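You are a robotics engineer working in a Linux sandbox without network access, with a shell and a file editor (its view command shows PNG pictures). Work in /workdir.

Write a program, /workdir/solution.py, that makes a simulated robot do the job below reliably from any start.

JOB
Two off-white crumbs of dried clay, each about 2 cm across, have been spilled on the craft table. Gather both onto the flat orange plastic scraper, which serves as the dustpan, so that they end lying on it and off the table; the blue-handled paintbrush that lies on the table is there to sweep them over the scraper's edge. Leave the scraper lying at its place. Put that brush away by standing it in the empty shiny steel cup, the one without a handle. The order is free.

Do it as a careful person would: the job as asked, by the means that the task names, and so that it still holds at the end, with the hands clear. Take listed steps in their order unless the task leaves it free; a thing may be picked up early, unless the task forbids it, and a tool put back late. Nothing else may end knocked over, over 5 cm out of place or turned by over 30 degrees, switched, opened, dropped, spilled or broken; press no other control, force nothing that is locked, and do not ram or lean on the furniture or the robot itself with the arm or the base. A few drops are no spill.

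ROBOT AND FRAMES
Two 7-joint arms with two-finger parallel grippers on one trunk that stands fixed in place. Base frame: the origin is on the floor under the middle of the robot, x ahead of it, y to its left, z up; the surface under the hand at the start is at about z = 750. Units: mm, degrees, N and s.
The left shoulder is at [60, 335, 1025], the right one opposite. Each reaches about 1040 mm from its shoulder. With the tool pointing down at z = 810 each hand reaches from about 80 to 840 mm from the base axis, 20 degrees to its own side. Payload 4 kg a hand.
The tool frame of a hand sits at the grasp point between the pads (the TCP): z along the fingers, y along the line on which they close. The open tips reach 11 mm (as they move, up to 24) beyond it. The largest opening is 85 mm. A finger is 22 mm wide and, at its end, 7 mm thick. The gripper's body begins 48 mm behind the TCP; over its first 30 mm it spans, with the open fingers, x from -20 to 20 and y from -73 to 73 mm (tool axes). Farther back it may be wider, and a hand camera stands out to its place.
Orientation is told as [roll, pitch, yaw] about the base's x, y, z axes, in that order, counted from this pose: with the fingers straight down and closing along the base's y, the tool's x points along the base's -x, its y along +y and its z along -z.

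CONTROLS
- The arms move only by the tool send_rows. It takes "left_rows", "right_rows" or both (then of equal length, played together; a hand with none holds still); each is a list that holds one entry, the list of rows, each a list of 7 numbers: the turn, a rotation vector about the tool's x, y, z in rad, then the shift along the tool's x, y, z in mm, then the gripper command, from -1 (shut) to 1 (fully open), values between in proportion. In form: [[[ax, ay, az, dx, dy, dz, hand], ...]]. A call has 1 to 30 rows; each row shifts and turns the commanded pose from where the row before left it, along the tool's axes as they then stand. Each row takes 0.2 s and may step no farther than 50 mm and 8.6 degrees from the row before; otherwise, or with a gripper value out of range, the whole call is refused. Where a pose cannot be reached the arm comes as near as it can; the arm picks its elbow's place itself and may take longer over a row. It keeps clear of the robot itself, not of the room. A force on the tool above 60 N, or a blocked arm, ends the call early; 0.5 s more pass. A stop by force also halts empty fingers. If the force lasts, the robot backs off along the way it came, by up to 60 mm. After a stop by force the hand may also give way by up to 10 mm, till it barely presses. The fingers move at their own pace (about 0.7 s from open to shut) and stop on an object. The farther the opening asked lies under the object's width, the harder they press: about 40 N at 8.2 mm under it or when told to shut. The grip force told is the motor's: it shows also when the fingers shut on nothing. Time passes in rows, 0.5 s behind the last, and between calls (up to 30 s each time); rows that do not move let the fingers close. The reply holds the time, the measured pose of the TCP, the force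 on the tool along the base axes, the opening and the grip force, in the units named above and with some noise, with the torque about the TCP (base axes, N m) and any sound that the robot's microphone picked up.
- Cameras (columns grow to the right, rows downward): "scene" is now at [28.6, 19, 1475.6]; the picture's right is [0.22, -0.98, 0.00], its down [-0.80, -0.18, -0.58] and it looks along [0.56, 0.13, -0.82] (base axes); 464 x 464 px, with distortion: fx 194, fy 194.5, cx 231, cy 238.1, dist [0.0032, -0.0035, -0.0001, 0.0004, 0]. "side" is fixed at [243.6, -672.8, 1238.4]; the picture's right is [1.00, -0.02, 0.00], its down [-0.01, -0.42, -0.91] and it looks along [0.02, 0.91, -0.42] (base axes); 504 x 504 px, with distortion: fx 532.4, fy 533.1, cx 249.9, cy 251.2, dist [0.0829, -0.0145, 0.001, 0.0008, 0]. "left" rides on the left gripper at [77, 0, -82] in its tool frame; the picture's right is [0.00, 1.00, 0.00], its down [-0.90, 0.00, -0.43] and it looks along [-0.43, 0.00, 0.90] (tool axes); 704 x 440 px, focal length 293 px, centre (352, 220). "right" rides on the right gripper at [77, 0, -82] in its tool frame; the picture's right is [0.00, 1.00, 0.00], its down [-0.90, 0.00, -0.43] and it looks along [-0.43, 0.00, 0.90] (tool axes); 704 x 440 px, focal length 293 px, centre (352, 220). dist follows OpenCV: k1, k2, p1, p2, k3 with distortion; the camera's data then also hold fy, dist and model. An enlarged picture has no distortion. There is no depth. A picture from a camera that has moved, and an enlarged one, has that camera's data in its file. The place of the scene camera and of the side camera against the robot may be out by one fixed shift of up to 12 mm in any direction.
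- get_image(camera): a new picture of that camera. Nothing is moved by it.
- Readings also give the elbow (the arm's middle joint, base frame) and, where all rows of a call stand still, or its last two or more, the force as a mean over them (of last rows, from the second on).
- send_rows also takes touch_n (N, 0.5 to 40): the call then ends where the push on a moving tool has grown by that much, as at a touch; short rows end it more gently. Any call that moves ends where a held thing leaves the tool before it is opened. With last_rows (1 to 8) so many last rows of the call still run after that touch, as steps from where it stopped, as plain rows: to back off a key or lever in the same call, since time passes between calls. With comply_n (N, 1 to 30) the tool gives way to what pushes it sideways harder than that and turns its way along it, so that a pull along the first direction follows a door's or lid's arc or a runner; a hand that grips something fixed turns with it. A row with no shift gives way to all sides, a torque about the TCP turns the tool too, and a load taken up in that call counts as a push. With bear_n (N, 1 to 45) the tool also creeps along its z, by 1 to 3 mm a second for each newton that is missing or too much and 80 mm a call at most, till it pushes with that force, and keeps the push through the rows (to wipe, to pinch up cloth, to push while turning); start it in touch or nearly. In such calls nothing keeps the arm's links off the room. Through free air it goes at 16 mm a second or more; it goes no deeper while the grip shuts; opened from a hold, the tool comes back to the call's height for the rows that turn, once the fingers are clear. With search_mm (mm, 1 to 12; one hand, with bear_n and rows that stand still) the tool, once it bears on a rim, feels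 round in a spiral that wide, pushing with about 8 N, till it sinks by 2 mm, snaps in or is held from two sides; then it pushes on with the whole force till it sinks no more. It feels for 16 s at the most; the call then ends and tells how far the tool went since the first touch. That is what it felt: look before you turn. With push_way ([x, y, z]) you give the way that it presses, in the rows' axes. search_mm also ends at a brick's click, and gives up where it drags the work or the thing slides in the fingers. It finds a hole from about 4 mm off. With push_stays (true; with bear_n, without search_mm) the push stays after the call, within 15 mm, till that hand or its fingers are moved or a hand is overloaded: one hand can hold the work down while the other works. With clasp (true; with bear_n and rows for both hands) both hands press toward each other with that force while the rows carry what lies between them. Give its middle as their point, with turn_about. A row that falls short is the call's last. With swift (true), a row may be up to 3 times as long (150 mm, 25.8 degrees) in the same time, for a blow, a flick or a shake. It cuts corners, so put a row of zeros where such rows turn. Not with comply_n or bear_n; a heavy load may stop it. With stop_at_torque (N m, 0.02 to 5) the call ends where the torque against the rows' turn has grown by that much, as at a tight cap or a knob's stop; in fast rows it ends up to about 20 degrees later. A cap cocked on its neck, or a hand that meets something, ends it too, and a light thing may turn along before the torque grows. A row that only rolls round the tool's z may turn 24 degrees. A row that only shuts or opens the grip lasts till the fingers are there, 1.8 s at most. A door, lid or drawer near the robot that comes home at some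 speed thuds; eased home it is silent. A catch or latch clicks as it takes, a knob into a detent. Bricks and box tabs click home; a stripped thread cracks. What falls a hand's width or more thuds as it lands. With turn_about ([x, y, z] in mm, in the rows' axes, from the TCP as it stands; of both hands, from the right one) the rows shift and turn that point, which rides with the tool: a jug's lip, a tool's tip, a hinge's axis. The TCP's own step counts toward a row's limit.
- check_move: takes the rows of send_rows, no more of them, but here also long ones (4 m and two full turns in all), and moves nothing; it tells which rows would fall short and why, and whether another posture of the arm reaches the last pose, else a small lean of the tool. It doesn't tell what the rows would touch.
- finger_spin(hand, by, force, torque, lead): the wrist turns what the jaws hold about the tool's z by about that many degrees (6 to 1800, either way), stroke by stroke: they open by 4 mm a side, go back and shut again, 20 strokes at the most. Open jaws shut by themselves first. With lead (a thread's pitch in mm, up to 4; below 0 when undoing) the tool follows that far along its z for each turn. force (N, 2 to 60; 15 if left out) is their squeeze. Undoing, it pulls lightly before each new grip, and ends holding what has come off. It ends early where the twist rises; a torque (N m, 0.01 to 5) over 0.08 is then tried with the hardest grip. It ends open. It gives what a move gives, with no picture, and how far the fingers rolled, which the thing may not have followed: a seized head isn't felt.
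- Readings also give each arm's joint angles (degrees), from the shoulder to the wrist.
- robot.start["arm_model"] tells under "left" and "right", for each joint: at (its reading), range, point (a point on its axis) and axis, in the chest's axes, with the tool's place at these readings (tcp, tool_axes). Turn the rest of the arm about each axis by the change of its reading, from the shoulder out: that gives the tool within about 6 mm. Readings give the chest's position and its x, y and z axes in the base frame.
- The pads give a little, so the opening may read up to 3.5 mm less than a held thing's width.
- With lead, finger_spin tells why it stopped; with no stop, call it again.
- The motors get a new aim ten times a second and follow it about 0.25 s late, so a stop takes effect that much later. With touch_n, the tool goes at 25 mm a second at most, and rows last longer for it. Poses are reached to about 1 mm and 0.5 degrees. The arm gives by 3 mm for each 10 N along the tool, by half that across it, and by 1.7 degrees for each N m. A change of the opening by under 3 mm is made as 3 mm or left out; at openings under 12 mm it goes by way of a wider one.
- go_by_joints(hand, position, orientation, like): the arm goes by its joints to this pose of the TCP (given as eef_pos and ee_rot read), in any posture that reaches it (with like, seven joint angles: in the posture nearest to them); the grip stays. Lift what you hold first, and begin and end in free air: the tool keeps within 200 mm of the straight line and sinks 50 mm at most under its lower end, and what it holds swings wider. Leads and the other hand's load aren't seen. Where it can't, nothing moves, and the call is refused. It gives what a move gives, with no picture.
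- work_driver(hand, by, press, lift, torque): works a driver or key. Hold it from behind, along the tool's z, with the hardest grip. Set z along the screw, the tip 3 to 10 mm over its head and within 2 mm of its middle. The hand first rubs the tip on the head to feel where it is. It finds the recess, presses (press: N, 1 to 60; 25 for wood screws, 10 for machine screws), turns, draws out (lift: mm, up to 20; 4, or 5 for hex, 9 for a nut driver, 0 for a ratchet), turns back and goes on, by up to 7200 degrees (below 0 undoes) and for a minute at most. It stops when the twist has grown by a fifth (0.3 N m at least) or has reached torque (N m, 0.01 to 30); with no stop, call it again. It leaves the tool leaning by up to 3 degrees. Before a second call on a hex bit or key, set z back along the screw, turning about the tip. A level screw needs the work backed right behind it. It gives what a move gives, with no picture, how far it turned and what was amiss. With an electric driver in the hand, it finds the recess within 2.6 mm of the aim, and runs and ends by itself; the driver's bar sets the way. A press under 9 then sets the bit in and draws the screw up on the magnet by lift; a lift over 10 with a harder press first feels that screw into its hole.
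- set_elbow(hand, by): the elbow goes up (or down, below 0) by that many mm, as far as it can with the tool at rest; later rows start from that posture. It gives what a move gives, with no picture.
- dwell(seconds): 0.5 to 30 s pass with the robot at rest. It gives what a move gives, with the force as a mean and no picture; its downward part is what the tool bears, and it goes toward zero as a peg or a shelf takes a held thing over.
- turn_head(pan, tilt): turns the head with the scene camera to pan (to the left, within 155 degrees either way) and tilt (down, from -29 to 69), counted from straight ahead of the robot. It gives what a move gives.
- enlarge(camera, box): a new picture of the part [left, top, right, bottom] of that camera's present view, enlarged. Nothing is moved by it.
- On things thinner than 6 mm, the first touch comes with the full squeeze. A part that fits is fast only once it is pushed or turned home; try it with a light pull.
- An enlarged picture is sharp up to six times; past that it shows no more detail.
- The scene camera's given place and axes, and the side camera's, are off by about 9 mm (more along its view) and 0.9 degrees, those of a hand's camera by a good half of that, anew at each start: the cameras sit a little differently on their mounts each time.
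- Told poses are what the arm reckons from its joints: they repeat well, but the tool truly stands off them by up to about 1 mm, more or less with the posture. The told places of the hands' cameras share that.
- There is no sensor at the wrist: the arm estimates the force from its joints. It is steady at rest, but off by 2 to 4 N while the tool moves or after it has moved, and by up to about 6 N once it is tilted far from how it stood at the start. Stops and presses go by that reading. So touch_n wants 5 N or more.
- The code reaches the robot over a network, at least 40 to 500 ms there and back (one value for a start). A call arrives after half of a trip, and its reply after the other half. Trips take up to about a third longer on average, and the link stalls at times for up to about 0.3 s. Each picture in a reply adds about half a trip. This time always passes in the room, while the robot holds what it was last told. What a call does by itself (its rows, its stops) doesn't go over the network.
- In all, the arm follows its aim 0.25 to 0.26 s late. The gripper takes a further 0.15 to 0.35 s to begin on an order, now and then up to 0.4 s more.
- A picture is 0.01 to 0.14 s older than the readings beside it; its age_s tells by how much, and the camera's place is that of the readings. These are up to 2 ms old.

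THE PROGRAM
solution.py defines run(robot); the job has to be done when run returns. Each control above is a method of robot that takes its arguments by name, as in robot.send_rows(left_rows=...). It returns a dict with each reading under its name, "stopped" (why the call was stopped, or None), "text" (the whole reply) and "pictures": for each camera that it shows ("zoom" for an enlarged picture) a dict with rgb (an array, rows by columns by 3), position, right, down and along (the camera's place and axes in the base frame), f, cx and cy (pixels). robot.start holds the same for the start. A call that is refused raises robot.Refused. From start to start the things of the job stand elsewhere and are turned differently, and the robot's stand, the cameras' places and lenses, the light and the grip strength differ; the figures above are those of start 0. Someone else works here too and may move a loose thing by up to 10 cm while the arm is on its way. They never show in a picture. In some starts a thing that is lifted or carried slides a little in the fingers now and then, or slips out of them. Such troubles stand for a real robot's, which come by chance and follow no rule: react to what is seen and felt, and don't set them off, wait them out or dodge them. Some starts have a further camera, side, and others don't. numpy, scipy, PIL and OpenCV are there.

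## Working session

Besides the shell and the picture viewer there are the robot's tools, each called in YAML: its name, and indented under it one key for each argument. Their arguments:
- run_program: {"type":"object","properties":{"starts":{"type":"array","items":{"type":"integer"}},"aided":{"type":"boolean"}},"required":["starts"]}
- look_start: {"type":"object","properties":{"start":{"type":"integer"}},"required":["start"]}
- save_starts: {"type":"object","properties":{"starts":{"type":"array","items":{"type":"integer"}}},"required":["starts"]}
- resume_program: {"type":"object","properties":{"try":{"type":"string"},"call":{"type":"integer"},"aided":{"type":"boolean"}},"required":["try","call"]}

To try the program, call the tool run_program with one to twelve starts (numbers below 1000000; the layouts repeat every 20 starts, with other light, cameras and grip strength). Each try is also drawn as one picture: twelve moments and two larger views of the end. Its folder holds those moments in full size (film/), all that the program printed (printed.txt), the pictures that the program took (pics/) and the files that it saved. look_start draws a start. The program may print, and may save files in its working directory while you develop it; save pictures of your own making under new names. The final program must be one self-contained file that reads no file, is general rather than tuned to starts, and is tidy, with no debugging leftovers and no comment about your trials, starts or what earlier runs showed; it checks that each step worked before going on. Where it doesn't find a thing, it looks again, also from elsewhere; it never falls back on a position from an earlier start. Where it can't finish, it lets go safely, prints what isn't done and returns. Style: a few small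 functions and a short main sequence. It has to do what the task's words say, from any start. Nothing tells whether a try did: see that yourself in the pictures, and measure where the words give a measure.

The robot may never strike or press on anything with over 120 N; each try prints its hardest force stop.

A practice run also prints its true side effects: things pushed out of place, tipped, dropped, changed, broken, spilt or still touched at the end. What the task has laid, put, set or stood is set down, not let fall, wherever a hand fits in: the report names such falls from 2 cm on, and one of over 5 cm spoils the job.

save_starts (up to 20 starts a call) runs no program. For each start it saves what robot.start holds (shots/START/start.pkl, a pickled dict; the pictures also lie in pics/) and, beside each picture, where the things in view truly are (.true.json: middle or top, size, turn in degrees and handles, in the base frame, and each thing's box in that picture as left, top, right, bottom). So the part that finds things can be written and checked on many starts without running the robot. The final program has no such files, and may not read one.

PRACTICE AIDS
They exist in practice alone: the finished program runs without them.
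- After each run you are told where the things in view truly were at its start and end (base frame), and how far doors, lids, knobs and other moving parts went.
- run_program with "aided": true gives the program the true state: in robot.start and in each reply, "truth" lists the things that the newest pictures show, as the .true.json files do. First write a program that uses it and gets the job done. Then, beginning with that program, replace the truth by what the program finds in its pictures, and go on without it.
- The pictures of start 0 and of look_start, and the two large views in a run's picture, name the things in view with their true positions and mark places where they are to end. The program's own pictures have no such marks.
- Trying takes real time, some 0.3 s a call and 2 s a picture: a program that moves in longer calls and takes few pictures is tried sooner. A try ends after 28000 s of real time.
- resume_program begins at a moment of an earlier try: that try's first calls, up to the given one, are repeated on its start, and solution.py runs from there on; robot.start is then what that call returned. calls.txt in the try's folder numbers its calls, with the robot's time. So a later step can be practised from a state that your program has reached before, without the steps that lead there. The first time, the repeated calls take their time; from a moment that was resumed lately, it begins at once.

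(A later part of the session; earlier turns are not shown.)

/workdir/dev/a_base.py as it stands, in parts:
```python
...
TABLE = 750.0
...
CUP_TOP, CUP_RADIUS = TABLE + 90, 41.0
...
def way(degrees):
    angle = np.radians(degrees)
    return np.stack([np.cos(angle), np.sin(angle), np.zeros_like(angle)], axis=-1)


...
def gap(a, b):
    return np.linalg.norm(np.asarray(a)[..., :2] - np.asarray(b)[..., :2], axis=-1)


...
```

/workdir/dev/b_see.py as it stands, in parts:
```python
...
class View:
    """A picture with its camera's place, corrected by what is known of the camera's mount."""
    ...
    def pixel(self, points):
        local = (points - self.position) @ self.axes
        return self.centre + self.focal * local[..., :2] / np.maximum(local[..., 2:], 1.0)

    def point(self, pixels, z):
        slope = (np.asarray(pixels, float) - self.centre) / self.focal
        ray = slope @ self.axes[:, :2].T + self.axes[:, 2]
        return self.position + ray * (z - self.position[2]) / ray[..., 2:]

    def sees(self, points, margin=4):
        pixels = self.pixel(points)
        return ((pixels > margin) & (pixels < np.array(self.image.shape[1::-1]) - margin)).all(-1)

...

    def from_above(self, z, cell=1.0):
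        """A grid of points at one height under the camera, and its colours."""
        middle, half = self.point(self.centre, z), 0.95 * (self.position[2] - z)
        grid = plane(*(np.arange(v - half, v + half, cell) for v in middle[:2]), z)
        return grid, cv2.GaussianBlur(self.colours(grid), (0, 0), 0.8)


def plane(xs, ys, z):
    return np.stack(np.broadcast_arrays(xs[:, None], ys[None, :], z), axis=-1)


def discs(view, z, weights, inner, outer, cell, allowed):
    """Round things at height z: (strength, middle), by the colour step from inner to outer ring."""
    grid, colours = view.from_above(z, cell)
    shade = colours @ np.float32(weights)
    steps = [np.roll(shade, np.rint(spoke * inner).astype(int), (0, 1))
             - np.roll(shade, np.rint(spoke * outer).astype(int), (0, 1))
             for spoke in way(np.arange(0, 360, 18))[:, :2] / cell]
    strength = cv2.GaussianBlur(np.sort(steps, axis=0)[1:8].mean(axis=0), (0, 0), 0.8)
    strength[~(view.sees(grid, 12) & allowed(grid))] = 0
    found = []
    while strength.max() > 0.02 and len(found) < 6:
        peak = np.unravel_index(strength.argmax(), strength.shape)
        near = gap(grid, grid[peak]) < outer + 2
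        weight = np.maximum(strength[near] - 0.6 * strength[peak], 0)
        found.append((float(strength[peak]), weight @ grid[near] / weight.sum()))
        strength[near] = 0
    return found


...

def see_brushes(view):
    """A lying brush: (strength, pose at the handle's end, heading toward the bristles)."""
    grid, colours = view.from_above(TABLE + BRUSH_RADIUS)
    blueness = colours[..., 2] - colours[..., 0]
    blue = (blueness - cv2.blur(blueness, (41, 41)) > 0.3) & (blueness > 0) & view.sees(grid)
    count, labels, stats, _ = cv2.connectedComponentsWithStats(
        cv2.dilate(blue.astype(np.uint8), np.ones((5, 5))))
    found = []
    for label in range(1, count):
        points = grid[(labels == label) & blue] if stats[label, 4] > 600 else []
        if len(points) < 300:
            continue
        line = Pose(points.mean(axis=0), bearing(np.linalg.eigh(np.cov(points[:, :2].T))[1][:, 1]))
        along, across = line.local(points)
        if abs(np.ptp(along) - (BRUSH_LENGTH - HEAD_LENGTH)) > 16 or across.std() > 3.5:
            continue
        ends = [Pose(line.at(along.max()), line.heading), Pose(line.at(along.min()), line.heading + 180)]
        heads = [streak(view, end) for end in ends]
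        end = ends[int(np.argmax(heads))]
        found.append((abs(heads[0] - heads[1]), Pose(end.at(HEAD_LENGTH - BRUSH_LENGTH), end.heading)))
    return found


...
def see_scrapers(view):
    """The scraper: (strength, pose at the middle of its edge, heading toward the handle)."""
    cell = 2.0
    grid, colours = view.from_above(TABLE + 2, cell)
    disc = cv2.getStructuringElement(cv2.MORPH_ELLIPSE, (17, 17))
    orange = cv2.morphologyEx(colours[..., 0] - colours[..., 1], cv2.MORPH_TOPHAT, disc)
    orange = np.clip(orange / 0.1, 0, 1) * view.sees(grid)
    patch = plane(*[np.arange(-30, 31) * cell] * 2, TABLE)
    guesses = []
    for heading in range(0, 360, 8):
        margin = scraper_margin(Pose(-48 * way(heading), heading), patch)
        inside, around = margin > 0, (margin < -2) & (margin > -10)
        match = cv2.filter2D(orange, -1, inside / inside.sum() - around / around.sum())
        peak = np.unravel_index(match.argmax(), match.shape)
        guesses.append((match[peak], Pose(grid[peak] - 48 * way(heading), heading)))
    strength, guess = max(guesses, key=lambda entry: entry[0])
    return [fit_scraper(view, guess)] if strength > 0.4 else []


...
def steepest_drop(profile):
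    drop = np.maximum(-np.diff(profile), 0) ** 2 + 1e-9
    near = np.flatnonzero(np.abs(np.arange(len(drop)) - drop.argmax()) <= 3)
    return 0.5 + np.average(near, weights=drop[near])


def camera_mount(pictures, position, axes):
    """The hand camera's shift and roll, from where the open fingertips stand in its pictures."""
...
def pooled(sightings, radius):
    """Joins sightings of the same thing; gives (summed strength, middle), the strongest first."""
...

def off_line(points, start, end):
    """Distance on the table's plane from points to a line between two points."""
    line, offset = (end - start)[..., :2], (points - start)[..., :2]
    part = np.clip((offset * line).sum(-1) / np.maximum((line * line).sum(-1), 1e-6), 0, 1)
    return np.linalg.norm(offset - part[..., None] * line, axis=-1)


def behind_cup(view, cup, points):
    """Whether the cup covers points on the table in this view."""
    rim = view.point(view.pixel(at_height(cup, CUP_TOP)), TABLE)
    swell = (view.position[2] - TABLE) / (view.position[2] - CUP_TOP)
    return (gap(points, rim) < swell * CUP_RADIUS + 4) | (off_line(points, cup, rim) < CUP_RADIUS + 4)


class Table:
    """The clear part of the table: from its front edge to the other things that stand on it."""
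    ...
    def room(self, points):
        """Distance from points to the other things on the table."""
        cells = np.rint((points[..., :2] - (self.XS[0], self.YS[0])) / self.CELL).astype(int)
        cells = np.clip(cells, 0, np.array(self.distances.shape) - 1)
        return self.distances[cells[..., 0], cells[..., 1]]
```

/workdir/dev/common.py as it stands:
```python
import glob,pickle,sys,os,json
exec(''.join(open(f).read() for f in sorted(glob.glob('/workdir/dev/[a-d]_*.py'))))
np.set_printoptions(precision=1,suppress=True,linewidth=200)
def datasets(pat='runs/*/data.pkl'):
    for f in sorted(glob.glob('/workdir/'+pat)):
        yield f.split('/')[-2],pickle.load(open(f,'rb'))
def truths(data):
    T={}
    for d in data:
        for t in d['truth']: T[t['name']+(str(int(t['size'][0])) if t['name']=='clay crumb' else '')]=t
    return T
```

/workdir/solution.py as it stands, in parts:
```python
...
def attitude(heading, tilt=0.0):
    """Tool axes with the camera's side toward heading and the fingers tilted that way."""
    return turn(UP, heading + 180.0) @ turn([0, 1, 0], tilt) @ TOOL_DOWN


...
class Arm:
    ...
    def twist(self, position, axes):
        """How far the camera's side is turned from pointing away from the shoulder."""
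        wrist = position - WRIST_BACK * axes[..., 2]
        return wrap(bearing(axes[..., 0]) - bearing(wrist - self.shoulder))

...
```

```bash
cd /workdir && python - <<'E'
s=open('dev/b_see.py').read()
i=s.index("def discs"); j=s.index("def see_brushes")
s=s[:i]+'''def ring(image, radius):
    """The image as seen from each of its cells at that distance in sixteen directions."""
    return np.stack([np.roll(image, np.rint(radius * spoke).astype(int), (0, 1))
                     for spoke in way(np.arange(0, 360, 22.5))[:, :2]])


def peaks(grid, steps, allowed, least, size):
    """(strength, middle) of the places that have a step in colour nearly all the way round."""
    strength = cv2.GaussianBlur(np.sort(steps, axis=0)[:8].mean(axis=0), (0, 0), 1.0) * allowed
    found = []
    while strength.max() > least and len(found) < 6:
        peak = np.unravel_index(strength.argmax(), strength.shape)
        near = gap(grid, grid[peak]) < size
        weight = np.maximum(strength[near] - 0.7 * strength[peak], 0)
        found.append((float(strength[peak]), weight @ grid[near] / weight.sum()))
        strength[near] = 0
    return found


def see_crumbs(view, allowed):
    """Crumbs are pale, and lighter in the middle than at their rim."""
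    grid, colours = view.from_above(TABLE + 7, reach=240)
    shade = np.ascontiguousarray(colours[..., ::2])
    steps = ring(shade, 4.5) - ring(cv2.erode(shade, np.ones((3, 3))), 10)
    steps = np.maximum(steps[..., 0], steps[..., 1])
    smooth = cv2.GaussianBlur(colours, (0, 0), 2)
    pale = (smooth[..., 0] - smooth[..., 2] < 0.5) & (smooth[..., 1] > np.median(smooth[..., 1]) - 0.5)
    return peaks(grid, steps / (np.abs(steps) + 0.1), pale & view.sees(grid, 12) & allowed(grid), 0.27, 13)


def see_cups(view):
    """The steel cup is dark just inside its rim."""
    grid, colours = view.from_above(CUP_TOP, 1.5)
    steps = ring(colours[..., 0], (CUP_RADIUS + 3.5) / 1.5) - ring(colours[..., 0], (CUP_RADIUS - 4.5) / 1.5)
    return peaks(grid, steps, view.sees(grid, 30), 0.05, CUP_RADIUS)


'''+s[j:]
s=s.replace('''    def from_above(self, z, cell=1.0):
        """A grid of points at one height under the camera, and its colours."""
        middle, half = self.point(self.centre, z), 0.95 * (self.position[2] - z)
''','''    def from_above(self, z, cell=1.0, reach=400.0):
        """A grid of points at one height under the camera, and its colours."""
        middle, half = self.point(self.centre, z), min(reach, 0.95 * (self.position[2] - z))
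''')
open('dev/b_see.py','w').write(s)
E
cat > dev/t11.py <<'E'
exec(open('dev/common.py').read())
import time
for n,data in datasets():
    T=truths(data); C=[np.array(T[k]['centre']) for k in T if 'clay crumb' in k]
    V=[];M={}
    for h in('left','right'):
        Sv=[d for d in data if d['hand']==h and d['tag']=='survey']
        M[h]=m=camera_mount([d['pic'] for d in Sv],*Sv[-1]['pose']); V+=[View(d['pic'],m) for d in Sv]
    cups=pooled(sum([see_cups(v) for v in V],[]),14); cup=cups[0][1]
    brush=max(sum([see_brushes(v) for v in V],[]),key=lambda s:s[0])[1]
    scr=max(sum([see_scrapers(v) for v in V],[]),key=lambda s:s[0])[1]
    t=Table(V,cup,brush,scr)
    def ok(v,g): 
        px=v.pixel(g)
        return (g[...,0]>t.front+3)&(t.room(g)>8)&~behind_cup(v,cup,g)&(np.abs(g[...,1])<465)&((px[...,1]<240)|(np.abs(px[...,0]-352)<75))&(np.abs(g[...,1]-v.position[1])<190)
    t0=time.time()
    S=sum([see_crumbs(v,lambda g:ok(v,g)) for v in V],[])
    fm=lambda s,p:'%.2f%s'%(s,'*%.0f'%min(gap(p,c) for c in C) if min(gap(p,c) for c in C)<12 else '(%d,%d)'%tuple(p[:2]))
    print(n,'%.1fs'%(time.time()-t0),'cup',['%.2f'%c[0] for c in cups[:2]],'crumbs',[fm(s,p)+'/%d'%sum(ok(v,p) for v in V) for s,p in pooled(S,10)[:6]])
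    print('    close',[[fm(*x) for x in see_crumbs(v,lambda g:ok(v,g))] for d in data if d['tag']=='close' for v in [View(d['pic'],M[d['hand']])]])
E
python dev/t11.py
```

```text
012_start46 1.3s cup ['1.36', '0.49'] crumbs ['0.84*4/1', '0.82*2/1', '0.68(659,-137)/2', '0.64(625,-137)/2', '0.58(609,-137)/2', '0.35(480,447)/1']
    close [['0.85*2', '0.82*3', '0.33(369,178)'], ['0.35(195,-111)', '0.34(312,-199)', '0.31(295,-192)'], ['0.34(199,-113)'], ['0.84*3', '0.31(190,165)', '0.29(191,233)'], ['0.85*2', '0.83*2', '0.39(190,149)', '0.39(191,-83)', '0.39(190,217)', '0.37(190,232)'], ['0.38(197,-345)', '0.37(197,-107)', '0.30(197,-301)'], ['0.85*1', '0.83*2', '0.38(343,236)', '0.31(192,76)']]
012_start48 1.1s cup ['1.81', '0.55'] crumbs ['1.12(454,-56)/3', '1.12(658,-88)/3', '0.88(476,-56)/3', '0.65*1/1', '0.65*2/1', '0.38(277,0)/2']
    close [['0.72*4', '0.48*2', '0.28(248,-58)'], ['0.46(452,-53)', '0.34(243,127)', '0.34(244,56)', '0.34(244,37)', '0.32(472,-52)', '0.30(244,23)'], ['0.64*1', '0.58*2', '0.39(294,34)', '0.36(247,-54)', '0.28(316,15)'], ['0.56*4', '0.55*2', '0.36(298,-40)', '0.32(245,-56)', '0.28(243,-1)', '0.27(243,-27)'], ['0.71*2', '0.60*2', '0.29(268,-74)'], ['0.64*1', '0.57*2'], ['0.62*1', '0.47*2'], ['0.64*2', '0.61*1']]
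012_start49 1.2s cup ['1.57', '0.49'] crumbs ['1.86*2/3', '1.67*4/2', '0.71(661,-90)/3', '0.67(504,82)/3', '0.29(247,-61)/1']
    close [['0.83*2', '0.67*3'], ['0.40(477,128)', '0.36(497,94)', '0.30(519,53)'], [], ['0.86*3', '0.57*3'], ['0.86*1', '0.68*1', '0.33(513,-57)'], ['0.53(252,-52)', '0.39(330,-52)', '0.36(270,-52)', '0.34(379,-51)', '0.34(304,-52)', '0.31(353,-51)'], ['0.37(473,138)'], ['0.85*1', '0.63*2']]
012_start50 1.4s cup ['1.52', '0.42'] crumbs ['0.84*3/1', '0.70(495,418)/2', '0.65(282,-157)/2', '0.63(252,-159)/2', '0.55(477,387)/2', '0.54(513,405)/2']
    close [['0.86*3'], ['0.44(194,-24)', '0.35(198,-156)', '0.34(195,33)', '0.34(194,-6)', '0.33(253,-156)', '0.33(196,-63)'], ['0.33(196,-315)', '0.32(249,-156)'], ['0.86*2'], ['0.31(196,-303)', '0.28(195,-157)'], ['0.37(195,-155)', '0.32(280,-154)', '0.31(250,-155)', '0.30(303,-154)']]
012_start52 1.2s cup ['1.99', '0.06'] crumbs ['1.68*2/2', '0.99(299,-370)/1', '0.84*1/1', '0.41(298,-397)/1', '0.36(297,-105)/1']
    close [['0.86*1'], ['0.85*1'], ['0.59(295,-373)', '0.57(501,-370)', '0.56(504,-351)', '0.40(501,-386)', '0.38(504,-339)', '0.38(317,-331)'], ['0.85*1']]
012_start53 1.2s cup ['1.89', '0.09'] crumbs ['1.61*0/2', '0.86*1/2', '0.33(566,38)/2', '0.32(297,-105)/1', '0.31(365,-105)/1', '0.31(514,35)/2']
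    close [['0.84*2'], ['0.48*2', '0.32(528,36)', '0.31(298,-111)', '0.30(293,-21)', '0.28(370,-108)'], ['0.29(347,-136)'], ['0.45(369,-110)', '0.43*2', '0.28(507,-109)'], ['0.84*1'], ['0.30(365,-108)'], ['0.54*3', '0.36(346,-138)', '0.33(295,-250)', '0.30(294,-106)'], ['0.55*2', '0.35(367,-110)', '0.32(293,-71)']]
012_start55 1.2s cup ['2.04', '0.52'] crumbs ['1.41(564,47)/3', '1.13(575,21)/2', '0.85*2/1', '0.78(659,-137)/2', '0.61*1/1', '0.34(248,-103)/1']
    close [['0.86*2'], ['0.62*2', '0.34(513,-448)', '0.31(248,-114)', '0.28(247,-270)'], ['0.85*1', '0.29(249,-221)', '0.27(249,-104)'], [], ['0.60*2', '0.34(486,-391)'], ['0.57*1']]
012_start56 1.3s cup ['1.43', '0.62'] crumbs ['1.61*2/3', '0.80*3/1', '0.73(560,417)/2', '0.60(548,420)/2', '0.59(655,295)/2', '0.57(654,-188)/2']
    close [['0.60(380,33)', '0.48(379,47)', '0.44(383,19)'], ['0.32(666,-186)'], ['0.84*2', '0.40(391,17)', '0.31(393,6)', '0.31(404,-35)', '0.28(246,-159)'], ['0.67*1', '0.33(587,-210)', '0.33(663,-188)', '0.28(557,-162)'], ['0.35(377,53)', '0.34(395,81)'], ['0.29(637,-154)'], ['0.84*1', '0.67(388,10)', '0.60(388,23)', '0.33(391,-6)', '0.28(381,34)']]
012_start58 0.9s cup ['1.81', '0.12'] crumbs ['1.86*3/3', '1.66*2/3', '0.36(295,76)/1', '0.34(296,-134)/2', '0.33(295,-111)/1', '0.28(308,79)/1']
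    close [['0.68*2', '0.41(411,-195)', '0.32(296,-112)'], ['0.30(297,-136)'], ['0.66*1', '0.56*1'], ['0.67*3', '0.67*3', '0.32(684,-109)'], ['0.71*7', '0.33(294,-347)', '0.32(339,-112)', '0.31(549,-114)', '0.28(296,-111)'], ['0.31(296,-111)'], ['0.68*4', '0.64*3']]
012_start59 1.0s cup ['1.76', '0.53'] crumbs ['1.69*1/2', '0.85*1/1', '0.68(657,-134)/2', '0.36(246,-103)/1']
    close [['0.87*1'], ['0.36(245,-111)', '0.27(244,-164)'], ['0.28(268,-111)'], ['0.86*1'], ['0.86*2'], ['0.30(245,-106)'], ['0.36(306,-216)', '0.35(246,-110)', '0.33(247,-304)', '0.28(348,-227)'], ['0.85*3', '0.28(244,-95)']]
```

```bash
cd /workdir && cat > dev/t13.py <<'E'
exec(open('dev/common.py').read())
L=pickle.load(open('dev/cv.pkl','rb'))
def dome(shade,radius,power,eps):
    y,x=np.mgrid[-12:13,-12:13]; r=np.hypot(x,y); inside=r<=radius
    basis=np.linalg.qr(np.stack([inside,x*inside,y*inside,-(r/radius)**power*inside],-1).reshape(-1,4).astype(float))[0]
    basis[:,3]*=np.sign(basis[312,3]); n=inside.sum()
    shade=shade-shade.mean()
    parts=[cv2.filter2D(shade,-1,b.reshape(25,25)) for b in basis.T]
    rest=cv2.filter2D(shade*shade,-1,inside.astype(float))-sum(p*p for p in parts)
    return parts[3]/np.sqrt(np.maximum(rest,0)+n*eps**2)
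np.set_printoptions(precision=2)
for W,radii,power,eps in [((0,.5,.5),(9,10.5),3,0.015),((0,.5,.5),(9,10.5),2,0.015),((0,.5,.5),(8,9.5,11),3,0.015),((0,.5,.5),(9,10.5),3,0.008),((.33,.33,.33),(9,10.5),3,0.01)]:
  R=[];miss=0
  for n,tag,o,c,ok,C,pos in L:
    c=c.astype(np.float32); g=plane(o[0]+np.arange(c.shape[0]),o[1]+np.arange(c.shape[1]),757.)
    ok=ok&(gap(g,pos)<260)&(np.abs(g[...,1])<465)
    s=np.max([dome((c@np.float32(W)),r,power,eps) for r in radii],0)
    sm=cv2.GaussianBlur(c,(0,0),2)
    s[~ok|(sm[...,0]-sm[...,2]>.5)|(sm[...,1]<np.median(sm[...,1])-.5)]=0
    for _ in range(6):
        k=np.unravel_index(s.argmax(),s.shape); v=s[k]
        if v<0.4: break
        p=g[k]; e=min(gap(p,x) for x in C)
        R.append((e<10,tag=='close',v,e,gap(p,pos),p[0],p[1],int(n[-2:])))
        s[max(0,k[0]-13):k[0]+14,max(0,k[1]-13):k[1]+14]=0
  R=np.array(R); t=R[R[:,0]==1]; f=R[R[:,0]==0]
  print(W,radii,power,eps,len(t),'true',np.percentile(t[:,2],[0,3,10,25,50,100]),'err close',np.percentile(t[t[:,1]==1,3],[50,90,100]),'false',np.sort(f[:,2])[::-1][[0,1,2,3,5,10,20]])
  if power==3 and eps==0.015 and len(radii)==2: print(t[np.argsort(t[:,2])[:6],1:]); print(f[np.argsort(-f[:,2])[:8],1:])
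E
time python dev/t13.py
```

```text
(0, 0.5, 0.5) (9, 10.5) 3 0.015 121 true [0.63 1.47 1.83 2.3  2.98 5.19] err close [1.8  3.36 9.41] false [1.32 1.28 1.27 1.27 1.22 1.18 1.09]
[[   0.      0.63    7.58  224.47  259.7    99.46   59.  ]
 [   1.      0.76    9.41  243.63  231.34   31.35   46.  ]
 [   0.      0.93    6.49  250.03  312.98  -19.82   52.  ]
 [   1.      1.17    1.31  248.59  493.67  -52.87   49.  ]
 [   1.      1.67    0.64  247.47  287.88 -354.63   50.  ]
 [   1.      1.72    3.77   55.72  279.88  -53.57   48.  ]]
[[   1.      1.32  198.98  200.25  726.98  181.22   52.  ]
 [   0.      1.28  303.92  174.28  310.52 -207.86   59.  ]
 [   1.      1.27  304.41   43.79  316.27 -330.36   52.  ]
 [   1.      1.27   83.56  145.43  636.17  -56.05   49.  ]
 [   0.      1.26  338.2   214.56  638.52 -103.86   59.  ]
 [   0.      1.22   81.71  187.19  298.98 -106.82   52.  ]
 [   1.      1.22   66.    159.7   685.99 -109.18   58.  ]
 [   0.      1.2   341.16  250.78  639.99 -106.43   59.  ]]
(0, 0.5, 0.5) (9, 10.5) 2 0.015 120 true [0.69 1.75 2.04 2.46 2.96 5.  ] err close [1.76 3.77 7.59] false [1.4  1.32 1.32 1.3  1.3  1.22 1.13]
(0, 0.5, 0.5) (8, 9.5, 11) 3 0.015 121 true [0.66 1.7  2.17 2.65 3.11 5.06] err close [1.74 3.39 9.41] false [1.33 1.33 1.32 1.3  1.29 1.17 1.14]
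(0, 0.5, 0.5) (9, 10.5) 3 0.008 119 true [0.63 1.78 2.03 2.48 3.19 5.75] err close [1.72 3.37 7.59] false [1.69 1.41 1.4  1.4  1.38 1.29 1.23]
(0.33, 0.33, 0.33) (9, 10.5) 3 0.01 119 true [0.61 1.77 1.97 2.47 3.12 5.53] err close [1.72 3.41 9.57] false [1.61 1.34 1.31 1.31 1.29 1.23 1.14]
real	2m19.887s
user	2m17.074s
sys	0m2.932s
```

```bash
cd /workdir && python - <<'E'
s=open('dev/b_see.py').read()
i=s.index("def ring("); j=s.index("def see_brushes")
s=s[:i]+'''def peaks(grid, strength, least, size):
    """(strength, middle) of the strongest places in a map."""
    found = []
    while strength.max() > least and len(found) < 6:
        peak = np.unravel_index(strength.argmax(), strength.shape)
        near = gap(grid, grid[peak]) < size
        weight = np.maximum(strength[near] - 0.7 * strength[peak], 0)
        found.append((float(strength[peak]), weight @ grid[near] / weight.sum()))
        strength[near] = 0
    return found


def dome_likeness(shade, radius):
    """How well the shade round each cell falls off like that of a dome, against what is left over."""
    x, y = np.mgrid[-12:13, -12:13]
    inside = (np.hypot(x, y) <= radius).astype(float)
    shapes = inside * [inside, x, y, -np.hypot(x, y) ** 2.5]
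    basis = np.linalg.qr(shapes.reshape(4, -1).T)[0].T.reshape(shapes.shape)
    parts = [cv2.filter2D(shade, -1, kernel) for kernel in basis]
    rest = cv2.filter2D(shade ** 2, -1, inside) - sum(part ** 2 for part in parts)
    return parts[3] * np.sign(basis[3, 12, 12]) / np.sqrt(np.abs(rest) + inside.sum() * 0.015 ** 2)


def see_crumbs(view, allowed):
    """Crumbs are pale domes."""
    grid, colours = view.from_above(TABLE + 7, reach=240)
    shade = colours[..., 1:].mean(axis=2)
    likeness = np.max([dome_likeness(shade - shade.mean(), r) for r in (8, 9.5, 11)], axis=0)
    red, green, blue = cv2.split(cv2.GaussianBlur(colours, (0, 0), 2))
    pale = (red - blue < 0.5) & (green > np.median(green) - 0.5)
    return peaks(grid, likeness * (pale & view.sees(grid, 12) & allowed(grid)), 1.55, 13)


def see_cups(view):
    """The steel cup is dark just inside its rim, nearly all the way round."""
    cell = 1.5
    grid, colours = view.from_above(CUP_TOP, cell)
    outside, inside = (np.stack([np.roll(colours[..., 0], np.rint(spoke * radius / cell).astype(int), (0, 1))
                                 for spoke in way(np.arange(0, 360, 22.5))[:, :2]])
                       for radius in (CUP_RADIUS + 3.5, CUP_RADIUS - 4.5))
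    darker = cv2.GaussianBlur(np.sort(outside - inside, axis=0)[:8].mean(axis=0), (0, 0), 1.0)
    return peaks(grid, darker * view.sees(grid, 30), 0.05, CUP_RADIUS)


'''+s[j:]
open('dev/b_see.py','w').write(s)
E
python dev/t11.py | cut -c1-260
cat > dev/t14.py <<'E'
exec(open('dev/common.py').read())
ims=[]
for f in sorted(glob.glob('runs/*/hand*.pkl')):
    (p,R),pic=pickle.load(open(f,'rb')); v=View(pic,np.zeros(4)); im=pic['rgb'].copy()
    H=np.array([(0,0,12,14),(0,16,-10,15),(0,-16,-10,15),(0,34,-32,18),(0,-34,-32,18),(0,48,-52,20),(0,-48,-52,20),(0,20,-75,32),(0,-20,-75,32),(0,0,-115,46),(0,0,-170,48),(0,0,-230,50),(0,0,-300,60),(77,0,-88,22),(-52,0,-100,26),(55,0,-165,34)],float)
    for h in H:
        c=p+R@h[:3]; u=v.pixel(c); r=h[3]*v.focal/np.linalg.norm(c-v.position)
        cv2.circle(im,(int(u[0]),int(u[1])),int(r),(255,0,0),1)
    ims.append(im)
cv2.imwrite('dev/m1.png',np.hstack(ims)[...,::-1])
E
python dev/t14.py
```

```text
012_start46 2.6s cup ['1.36', '0.49'] crumbs ['4.14*4/1', '3.75*2/1']
    close [['3.48*3', '3.45*1'], [], [], ['3.72*3'], ['4.05*1', '3.38*2'], [], ['4.32*1', '3.80*1']]
012_start48 2.5s cup ['1.81', '0.55'] crumbs ['3.70*1/1', '2.68*1/1']
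    close [['2.30*2', '2.13*3'], [], ['3.74*1', '2.91*2'], ['2.80*2', '2.72*2'], ['2.79*1', '2.02*1'], ['3.18*1', '2.47*1'], ['3.23*2', '3.00*2'], ['3.15*1', '3.04*1']]
012_start49 1.8s cup ['1.57', '0.49'] crumbs ['9.46*4/2', '7.31*3/3']
    close [['3.47*2', '3.34*1'], [], [], ['4.34*3', '2.44*2'], ['3.89*1', '3.37*1'], [], [], ['4.43*1', '1.97*1']]
012_start50 1.7s cup ['1.52', '0.42'] crumbs ['3.50*2/1', '2.45*2/1']
    close [['3.53*3'], [], [], ['3.35*1'], [], []]
012_start52 1.8s cup ['1.99', '0.06'] crumbs ['7.67*1/2', '3.62*2/1']
    close [['4.18*1'], ['4.63*0'], [], ['4.19*1']]
012_start53 3.2s cup ['1.89', '0.09'] crumbs ['8.63*1/1', '6.16*1/2']
    close [['3.32*3'], ['3.20*1'], [], ['1.98*2'], ['3.78*0'], [], ['3.89*3'], ['3.66*2']]
012_start55 1.6s cup ['2.04', '0.52'] crumbs ['3.91*2/1', '3.13*1/1']
    close [['3.25*2'], ['3.70*1'], ['3.99*2'], [], ['3.06*2'], ['3.54*1']]
012_start56 2.1s cup ['1.43', '0.62'] crumbs ['8.21*2/3', '3.41*4/1']
    close [[], [], ['2.49*4'], ['2.70*2'], [], [], ['3.07*2']]
012_start58 2.5s cup ['1.81', '0.12'] crumbs ['8.69*4/3', '8.48*2/3']
    close [['2.78*2'], [], ['3.21*3', '2.37*1'], ['3.03*2', '2.47*4'], ['2.44*8'], [], ['2.97*6', '2.53*3']]
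012_start59 2.4s cup ['1.76', '0.53'] crumbs ['6.97*2/2', '5.32*1/1']
    close [['3.41*1'], [], [], ['3.69*2'], ['3.26*3'], [], [], ['4.59*2']]
```

View /workdir/dev/m1.png

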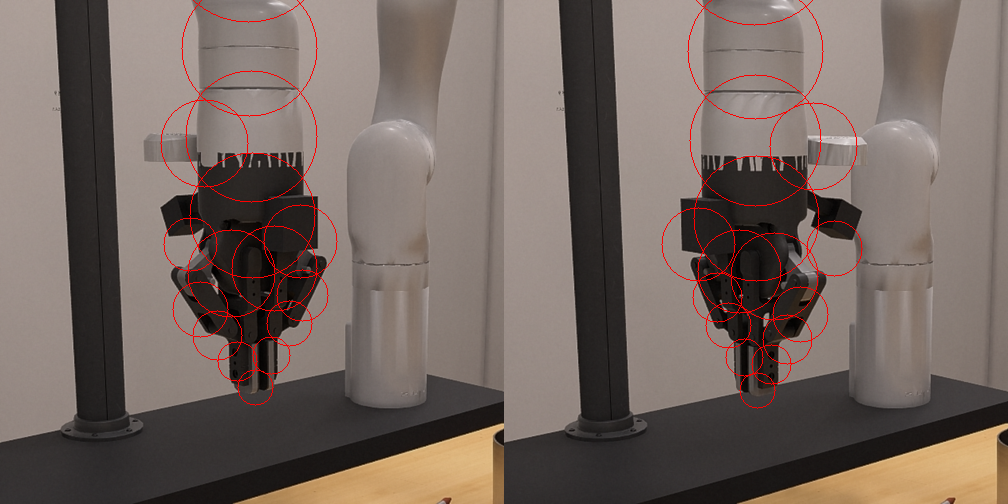

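```bash
cd /workdir && python - <<'E'
import pickle
s=pickle.load(open('shots/0/start.pkl','rb'))
for j in s['arm_model']['left']['joints'] if 'joints' in s['arm_model']['left'] else s['arm_model']['left']: print(j)
print([k for k in s])
E
```

```text
at
range
point
axis
slides
tcp
tool_axes
['stopped', 'text', 'time_s', 'left_eef_pos', 'left_ee_rot', 'left_force', 'left_torque', 'left_width', 'left_finger_force', 'left_joint angles', 'left_elbow', 'right_eef_pos', 'right_ee_rot', 'right_force', 'right_torque', 'right_width', 'right_finger_force', 'right_joint angles', 'right_elbow', 'chest position', 'chest axes', 'head pan, tilt', 'pictures', 'arm_model']
```

```bash
cd /workdir && python - <<'E'
import pickle
s=pickle.load(open('shots/0/start.pkl','rb'))
m=s['arm_model']['left']; print(m['range']); print(m['point'])
E
cat > dev/a_base.py <<'E'
"""Sweep two clay crumbs onto the scraper with the paintbrush, then stand the brush in the cup.

One hand sweeps with the side of the brush's head and looks through its own camera before and after
every stroke. The other hand pins the scraper while a crumb goes over its edge.
Lengths are in mm and angles in degrees; points are in the base frame unless said otherwise.
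"""
from collections import namedtuple

import cv2
import numpy as np
from scipy.ndimage import grey_closing
from scipy.optimize import least_squares
from scipy.sparse.csgraph import dijkstra
from scipy.spatial.transform import Rotation

TABLE = 750.0
UP = np.array([0.0, 0.0, 1.0])

# The things of the job.
CUP_TOP, CUP_RADIUS = TABLE + 90, 41.0
BRUSH_LENGTH, HEAD_LENGTH, BRUSH_RADIUS = 175.0, 38.0, 4.0
CRUMB_TOP, CRUMB_RADIUS = TABLE + 15, 10.0
CLUTTER_TOP = TABLE + 125
# The scraper's half width at each depth behind its edge.
SCRAPER = np.array([(0, 23.7), (4, 23.7), (13.5, 19.1), (26.5, 8.8), (40.5, 7.2), (74, 9.4),
                    (92.5, 7.6), (97, 0)])

# The robot. Balls are (x, y, z, radius) in tool axes; posts are (x, y, radius, top).
TOOL_DOWN = np.diag([-1.0, 1.0, -1.0])
WRIST_BACK = 309.5
HAND_BALLS = np.array([(0, 0, 11, 13), (0, 16, -10, 15), (0, -16, -10, 15), (0, 34, -32, 18),
                       (0, -34, -32, 18), (0, 48, -52, 20), (0, -48, -52, 20), (0, 0, -80, 42),
                       (0, 0, -130, 46), (0, 0, -185, 48), (0, 0, -245, 50), (0, 0, -305, 58),
                       (80, 0, -97, 26), (-50, 0, -100, 28), (70, 0, -165, 34)], float)
ROBOT_POSTS = [(60, 335, 60, 1100), (60, -335, 60, 1100), (0, 0, 55, 1500)]
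# The points of an open finger that a hand's camera shows innermost and topmost.
FINGER_CORNERS = np.array([(-7.0, 42.6, 11.0), (9.3, 46.0, 10.0)])


class Trouble(Exception):
    """A step did not work out."""


# ---------------------------------------------------------------- geometry

def wrap(degrees):
    return (degrees + 180.0) % 360.0 - 180.0


def bearing(vector):
    return np.degrees(np.arctan2(vector[..., 1], vector[..., 0]))


def way(degrees):
    angle = np.radians(degrees)
    return np.stack([np.cos(angle), np.sin(angle), np.zeros_like(angle)], axis=-1)


def at_height(points, z):
    return points + np.multiply.outer(z - points[..., 2], UP)


def gap(a, b):
    return np.linalg.norm(a[..., :2] - b[..., :2], axis=-1)


def off_line(points, start, end):
    """Distance, seen from above, from points to the line between start and end."""
    line, offset = (end - start)[..., :2], (points - start)[..., :2]
    part = np.clip((offset * line).sum(-1) / np.maximum((line * line).sum(-1), 1e-6), 0, 1)
    return np.linalg.norm(offset - part[..., None] * line, axis=-1)


def plane(xs, ys, z):
    return np.stack(np.broadcast_arrays(xs[:, None], ys[None, :], z), axis=-1)


def combinations(*choices):
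    return [column.ravel() for column in np.meshgrid(*choices, indexing="ij")]


def turn(axis, degrees):
    return Rotation.from_rotvec(np.radians(degrees)[..., None] * axis).as_matrix()


def attitude(heading, tilt=0.0):
    """Tool axes with the camera's side toward heading and the fingers tilted that way."""
    return turn(UP, heading + 180.0) @ turn((0, 1, 0), tilt) @ TOOL_DOWN


def placed(position, axes, points):
    """Base-frame places of points given in tool axes, for one pose or many."""
    return position[..., None, :] + points[:, :3] @ np.swapaxes(axes, -1, -2)


def fingertip(axes):
    """The point of the shut fingertips that meets a table first (tool axes)."""
    return np.array([10.0, 6.5, 0.0]) * np.tanh(-9 * axes[..., 2, :]) + 24.0 * UP


class Pose:
    """A place on the table with a heading; depth runs along the heading, side to its left."""

    def __init__(self, point, heading):
        self.point, self.heading = at_height(point, TABLE), float(heading)

    def at(self, depth, side=0.0, height=0.0):
        return (self.point + np.multiply.outer(depth, way(self.heading))
                + np.multiply.outer(side, way(self.heading + 90)) + height * UP)

    def local(self, points):
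        offset = points - self.point
        return offset @ way(self.heading), offset @ way(self.heading + 90)


def scraper_margin(scraper, points):
    """How far points lie inside the scraper's outline; below zero outside it."""
    depth, side = scraper.local(points)
    slant = np.where((depth > 4) & (depth < 27), 0.82, 1.0)
    inward = slant * (np.interp(depth, *SCRAPER.T) - np.abs(side))
    ends = np.minimum(depth, SCRAPER[-1, 0] - depth)
    return np.where((inward < 0) & (ends < 0), -np.hypot(inward, ends), np.minimum(inward, ends))
E
python - <<'E'
import re
s=open('/workdir/dev/b_see.py').read()
def cut(s,name):
    i=s.index('def '+name+'('); m=re.search(r'\n\n\n(def|class) ',s[i:]); return s[:i]+s[i+m.start()+3:]
for n in('plane','scraper_margin','off_line'): s=cut(s,n)
s+='''

def brush_marks(view, position, axes, grip):
    """Pixel rows of the bristles' middle and of the handle's start on a held brush, or None."""
    back = np.arange(-25.0, 62, 0.5)
    line = position + grip.point(back) @ axes.T
    rows = view.pixel(line)[:, 1]
    strips = view.colours(line + np.multiply.outer([-1.2, 0, 1.2, -8, 8], axes[:, 1])[:, None])
    red, green, blue = strips[:3].mean(axis=0).T
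    handle = np.convolve(blue - red, np.ones(5) / 5, "same")
    start = steepest_drop(-np.clip(handle, -0.15, 0.5) * (back > 10))
    head = np.abs(back - back[int(start)] + 30) < 18
    darker = np.maximum(strips[3:, :, 1].max(axis=0) - green - 0.25, 0)
    bristles = np.minimum(darker, 0.5) * np.clip((red - green - 0.3) / 0.15, 0, 1) * head * view.sees(line)
    if handle[int(start) + 6:-3].min(initial=9) < 0.05 or bristles.sum() < 2:
        return None
    return np.array([np.average(rows, weights=bristles), np.interp(start, range(len(rows)), rows)])
'''
open('/workdir/dev/b_see.py','w').write(s)
E
cat > dev/c_plan.py <<'E'


# ---------------------------------------------------------------- planning

SLOPE = 11.0        # of the brush while it sweeps
CONTACT = 17.0      # how far behind its tip the brush meets a crumb
SWEEP_HEIGHT = 7.5  # of the brush's axis there
TOUCH = 13.0        # from the brush's axis to the middle of a crumb that it pushes
LEAD = 7.0          # how far behind a crumb the brush is lowered
HOVER = 26.0        # how far it is raised between strokes
STROKE = 125.0      # the longest stroke
LANDING = 18.0      # depth on the scraper at which the stroke over its edge aims
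DRIFT = 6.0         # a crumb that tumbles over the edge strays so far toward the brush's handle
PIN_DEPTH = 83.0    # where the other hand presses on the scraper
NECK = 36.0         # depth at which the first crumb is out of the second one's way
SAFE_MARGIN = 4.5   # a crumb's middle lies at least so far inside the scraper's outline
SWAP_COST = 500.0   # of passing the brush to the other hand, in mm of sweeping

Stroke = namedtuple("Stroke", "arm crumb goal side roll")
Entry = namedtuple("Entry", "cost arm side roll start holder position axes")


class Grip:
    """How the brush lies between the fingers: how far its tip stands out, and at what angle."""

    def __init__(self, reach, angle, pinch=None):
        axes = attitude(0.0, angle)
        self.reach, self.angle = reach, angle
        self.pinch = fingertip(axes) + (BRUSH_RADIUS - 1) * axes[2] if pinch is None else pinch

    def point(self, back):
        """Points on the brush's axis, so far behind its tip (tool axes)."""
        return self.pinch + np.multiply.outer(self.reach - back, way(self.angle)[[0, 2, 1]])

    def balls(self):
        """The hand with the brush in it."""
        points = self.point(np.array([3.0, 11, 20, 30, 42, 56, 72, 110, 132, 152, 171]))
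        return np.vstack([HAND_BALLS, np.column_stack([points, np.full(len(points), BRUSH_RADIUS)])])

    def pose(self, points, back, heading, slope=0.0, roll=0.0):
        """The tool pose that brings a point of the brush to points, its tip sloping down that way."""
        level = attitude(heading, self.angle - slope)
        axes = turn(level @ (self.point(0) - self.point(1)), roll) @ level
        return points - axes @ self.point(back), axes


SWEEPING_GRIP, STANDING_GRIP = Grip(87.0, 18.0), Grip(55.0, -25.0)


def squeeze(clearance, wanted=8.0):
    """The cost of passing so close to something; endless where it would be touched."""
    return np.where(clearance < 0, np.inf, 3 * np.maximum(wanted - clearance, 0) ** 2)


class Scene:
    """What is known of the table and of the things on it."""

    def __init__(self, table, cup, scraper, brush, crumbs):
        self.table, self.cup, self.scraper, self.brush, self.crumbs = table, cup, scraper, brush, crumbs

    def clearance(self, starts, ends, radii, crumbs):
        """The least gap between balls on level ways and all that stands on the table."""
        posts = [(*self.cup[:2], CUP_RADIUS + 3, CUP_TOP + 3), *ROBOT_POSTS]
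        posts += [(*crumb[:2], CRUMB_RADIUS, CRUMB_TOP - 3) for crumb in crumbs]
        room = np.min([self.table.room(p) for p in (starts, (starts + ends) / 2, ends)], axis=0)
        gaps = np.maximum(room, starts[..., 2] - CLUTTER_TOP)
        for x, y, radius, top in posts:
            beside = off_line(np.array([x, y, 0.0]), starts, ends) - radius
            gaps = np.minimum(gaps, np.maximum(beside, starts[..., 2] - top))
        return (gaps - radii).min(axis=-1)

    def move_cost(self, arm, first, last, axes, balls, crumbs=None):
        """The cost of a level move of the tool, by its reach and by what it comes near."""
        starts, ends = placed(first, axes, balls), placed(last, axes, balls)
        clearance = self.clearance(starts, ends, balls[:, 3], self.crumbs if crumbs is None else crumbs)
        return squeeze(clearance) + np.maximum(arm.strain(first, axes), arm.strain(last, axes))

    def stroke_poses(self, grip, starts, goals, side, roll):
        """First and last position, and the axes, of the tool as it pushes crumbs to goals."""
        heading = bearing(goals - starts)
        first, last = starts - (TOUCH + LEAD) * way(heading), goals - TOUCH * way(heading)
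        over = np.max([scraper_margin(self.scraper, p) for p in (first, last)], axis=0) > -12
        height = TABLE + SWEEP_HEIGHT + 2.0 * (over & (scraper_margin(self.scraper, goals) * 0 == 0))
        tip = heading + 90 * side
        position, axes = grip.pose(at_height(first, height), CONTACT, tip, SLOPE, roll)
        return position, position + at_height(last - first, 0.0), axes

    def stroke_cost(self, arm, grip, starts, goals, side, roll, others):
        first, last, axes = self.stroke_poses(grip, starts, goals, side, roll)
        crumb = [at_height(p, TABLE + 7)[:, None] for p in (starts + 0.3 * (goals - starts), goals)]
        return (self.move_cost(arm, first, last, axes, grip.balls(), others) + 2.0 * np.abs(roll)
                + squeeze(self.clearance(*crumb, CRUMB_RADIUS - 3, others), 11.0))

    def best_strokes(self, arm, grip, starts, goals, others):
        """For each push the cost of the best way to hold the brush, with its side and roll."""
        sides, rolls = combinations([1, -1], [0.0, 30.0, -30.0])
        costs = np.full((len(sides), len(starts)), np.inf)
        for index in np.argsort(np.abs(rolls), kind="stable"):
            open_ = costs.min(axis=0) > 2.0 * abs(rolls[index]) + 1
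            if open_.any():
                costs[index, open_] = self.stroke_cost(
                    arm, grip, starts[open_], goals[open_], sides[index], rolls[index], others)
        return costs.min(axis=0), sides[costs.argmin(axis=0)], rolls[costs.argmin(axis=0)]

    def drag_cost(self, starts, goals):
        """The cost of a crumb's way past the scraper and along the table's front edge."""
        parts = np.linspace(0, 1, 9)[1:, None, None]
        points = starts + parts * (goals - starts)
        cost = 0.0
        for room, wanted in ((lambda p: -scraper_margin(self.scraper, p), 16.0),
                             (lambda p: p[..., 0] - self.table.front, 19.0)):
            needed = np.minimum(wanted, np.minimum(room(starts) + 0.25 * gap(points, starts),
                                                   np.maximum(room(goals), 15.0)))
            cost = cost + squeeze((room(points) - needed).min(axis=0) + 1, 10.0) / 3
        return cost

    def plan_entry(self, arm, holder, grip, others):
        """The best way for one arm to sweep a crumb over the edge while the other pins the scraper."""
        sides, rolls, depths = combinations([1, -1], [0.0, 18.0, -18.0, 35.0, -35.0], [-22.0, -15.0])
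        starts, goals = (self.scraper.at(depth, -sides * DRIFT) for depth in (depths, LANDING + 0 * depths))
        costs = self.stroke_cost(arm, grip, starts, goals, sides, rolls, others) + 8 * (22 + depths)
        first, last, axes = self.stroke_poses(grip, starts, goals, sides, rolls)

        headings, leans, toward = combinations(np.arange(0.0, 360, 30), [12.0, 25.0, 38.0],
                                               self.scraper.heading + np.arange(-90.0, 91, 30))
        pin_axes = turn(way(toward + 90), leans) @ attitude(headings)
        pins = self.scraper.at(PIN_DEPTH, 0, 2) - np.einsum("nij,nj->ni", pin_axes, fingertip(pin_axes))
        pin_costs = self.move_cost(holder, pins, pins, pin_axes, HAND_BALLS) + leans
        fit = np.isfinite(pin_costs)
        pins, pin_axes, pin_costs = pins[fit], pin_axes[fit], pin_costs[fit]

        best, balls = Entry(np.inf, arm, *[None] * 6), grip.balls()
        for i in np.argsort(costs):
            if not costs[i] < best.cost or not len(pins):
                break
            sweeper = placed(np.stack([last[i], last[i] + HOVER * UP, first[i] + HOVER * UP]), axes[i], balls)
            offsets = placed(pins, pin_axes, HAND_BALLS)[:, :, None, None] - sweeper
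            apart = np.linalg.norm(offsets, axis=-1) - HAND_BALLS[:, 3, None, None] - balls[:, 3]
            arms_apart = off_line(holder.forearm(pins, pin_axes), *arm.forearm(last[i], axes[i])[[0, -1]])
            total = (costs[i] + pin_costs + squeeze(apart.min(axis=(1, 2, 3)) - 6, 30.0) / 10
                     + squeeze(arms_apart.min(axis=1) - 110, 60.0) / 30)
            j = total.argmin()
            if total[j] < best.cost:
                best = Entry(total[j], arm, sides[i], rolls[i], starts[i], holder, pins[j], pin_axes[j])
        return best

    def plan_way(self, arms, grips, holder, crumb, entries, others):
        """The first stroke of the cheapest way to where one of the entries starts, and that entry."""
        grid = plane(np.arange(self.table.front + 24, 700, 36.0), np.arange(-468.0, 469, 36.0), TABLE)
        grid, edge = grid.reshape(-1, 3), self.scraper.point
        near = self.scraper.at(*combinations([-26.0, -44.0], [-48.0, 48.0]))
        grid = np.vstack([near, grid[gap(grid, crumb) + gap(grid, edge) < gap(crumb, edge) + 190]])
        grid = grid[(self.table.room(grid) > 18) & (scraper_margin(self.scraper, grid) < -18)
                    & (grid[:, 0] > self.table.front + 18)]
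        nodes = np.vstack([at_height(crumb, TABLE), *[entry.start for entry in entries], grid])
        count = len(nodes)
        lengths = gap(nodes[:, None], nodes)
        tails, heads = np.nonzero((lengths < STROKE) & (lengths > 3) & (np.arange(count) > 0))
        base = 50 + lengths[tails, heads] + self.drag_cost(nodes[tails], nodes[heads])
        tails, heads, base = (values[np.isfinite(base)] for values in (tails, heads, base))

        graph, ways = np.zeros((2 * count, 2 * count)), []
        for layer, (arm, grip) in enumerate(zip(arms, grips)):
            costs, *how = self.best_strokes(arm, grip, nodes[tails], nodes[heads], others)
            graph[layer * count + tails, layer * count + heads] = np.nan_to_num(base + costs, posinf=0)
            graph[layer * count + np.arange(count), (1 - layer) * count + np.arange(count)] = SWAP_COST
            ways.append(how)
        sources = [layer * count for layer, arm in enumerate(arms) if holder in (arm, None)]
        distances, before, _ = dijkstra(graph, indices=sources, return_predecessors=True, min_only=True)
        ends = [arms.index(entry.arm) * count + 1 + index for index, entry in enumerate(entries)]
        totals = distances[ends] + [entry.cost for entry in entries]
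        if not np.isfinite(totals.min()):
            raise Trouble("there is no clear way from a crumb to the scraper")
        node = ends[totals.argmin()]
        while before[node] % count:
            node = before[node]
        layer, head = divmod(node, count)
        index = np.flatnonzero((tails == 0) & (heads == head))[0]
        side, roll = (values[index] for values in ways[layer])
        return totals.min(), Stroke(arms[layer], crumb, nodes[head], side, roll)

    def plan_nudge(self, arms, grips, holder, crumb, goals, goal_costs, others):
        """The best short stroke that takes a crumb on the scraper to one of the goals."""
        starts, options = np.broadcast_to(at_height(crumb, TABLE), goals.shape), []
        least = scraper_margin(self.scraper, starts + np.linspace(0.3, 1, 5)[:, None, None] * (goals - starts))
        goal_costs = goal_costs + squeeze(least.min(axis=0) + 3, 11.0) + np.where(gap(starts, goals) < 3, np.inf, 0)
        for arm, grip in zip(arms, grips):
            costs, sides, rolls = self.best_strokes(arm, grip, starts, goals, others)
            costs = costs + goal_costs + SWAP_COST * (holder not in (arm, None))
            i = costs.argmin()
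            options.append((costs[i], Stroke(arm, crumb, goals[i], sides[i], rolls[i])))
        cost, stroke = min(options, key=lambda option: option[0])
        if not np.isfinite(cost):
            raise Trouble("the brush cannot get at a crumb on the scraper")
        return stroke

    def pick_cost(self, arm, grip, tips, headings):
        """The cost of taking up, or laying down, a brush whose tip lies there."""
        position, axes = grip.pose(at_height(tips, TABLE + BRUSH_RADIUS), 0.0, headings)
        return self.move_cost(arm, position, position, axes, HAND_BALLS + (0, 0, 0, 3))

    def plan_rest(self, giver, given, taker, taken):
        """A clear place where one hand can lay the brush down and one can take it up anew."""
        xs, ys, headings = combinations(np.arange(self.table.front + 50, 650, 30.0),
                                        np.arange(-330.0, 331, 30.0), np.arange(0.0, 360, 30))
        middles = np.column_stack([xs, ys, np.full(len(xs), TABLE + BRUSH_RADIUS)])
        line = middles[:, None] + np.linspace(-0.5, 0.5, 12)[:, None] * BRUSH_LENGTH * way(headings)[:, None]
        room = np.min([self.clearance(line, line, BRUSH_RADIUS, self.crumbs),
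                       -scraper_margin(self.scraper, line).max(axis=1),
                       line[..., 0].min(axis=1) - self.table.front - 15], axis=0)
        costs = (squeeze(room - 18, 30.0) / 10 + gap(middles, giver.position)
                 + 0.5 * np.abs(wrap(headings - bearing(giver.axes[:, 0])))
                 + self.pick_cost(giver, given, line[:, -1], headings)
                 + 3 * self.pick_cost(taker, taken, line[:, -1], headings))
        best = costs.argmin()
        if not np.isfinite(costs[best]):
            raise Trouble("there is no clear place to lay the brush down")
        return Pose(line[best, 0], headings[best])

    def plan_stand(self, arm, grip):
        """The cost and the tool pose of standing the brush in the cup, leaning on its rim."""
        headings, lean = np.arange(0.0, 360, 15), 15.0
        out = CUP_RADIUS - 2.5 - BRUSH_RADIUS - (CUP_TOP - TABLE) * np.tan(np.radians(lean))
        feet = at_height(self.cup, TABLE + 3) + out * way(headings)
        positions, axes = grip.pose(feet, BRUSH_LENGTH, headings, lean - 90)
        raised = positions + 100 * UP
        costs = self.move_cost(arm, positions, positions, axes, HAND_BALLS[1:]) + arm.strain(raised, axes)
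        costs += 0.5 * np.abs(arm.twist(positions, axes))
        best = costs.argmin()
        return costs[best], positions[best], axes[best]
E
```

```text
[[-175.0, 175.0], [-126.0, 126.0], [-175.0, 175.0], [2.0, 145.0], [-175.0, 175.0], [-117.0, 117.0], [-175.0, 175.0]]
[[60.0, 330.0, -128.4], [60.4, 335.4, 0.0], [77.5, 340.6, 209.7], [92.4, 333.3, 419.5], [290.8, 269.4, 425.4], [392.5, 239.9, 428.3], [392.4, 239.8, 260.8]]
```

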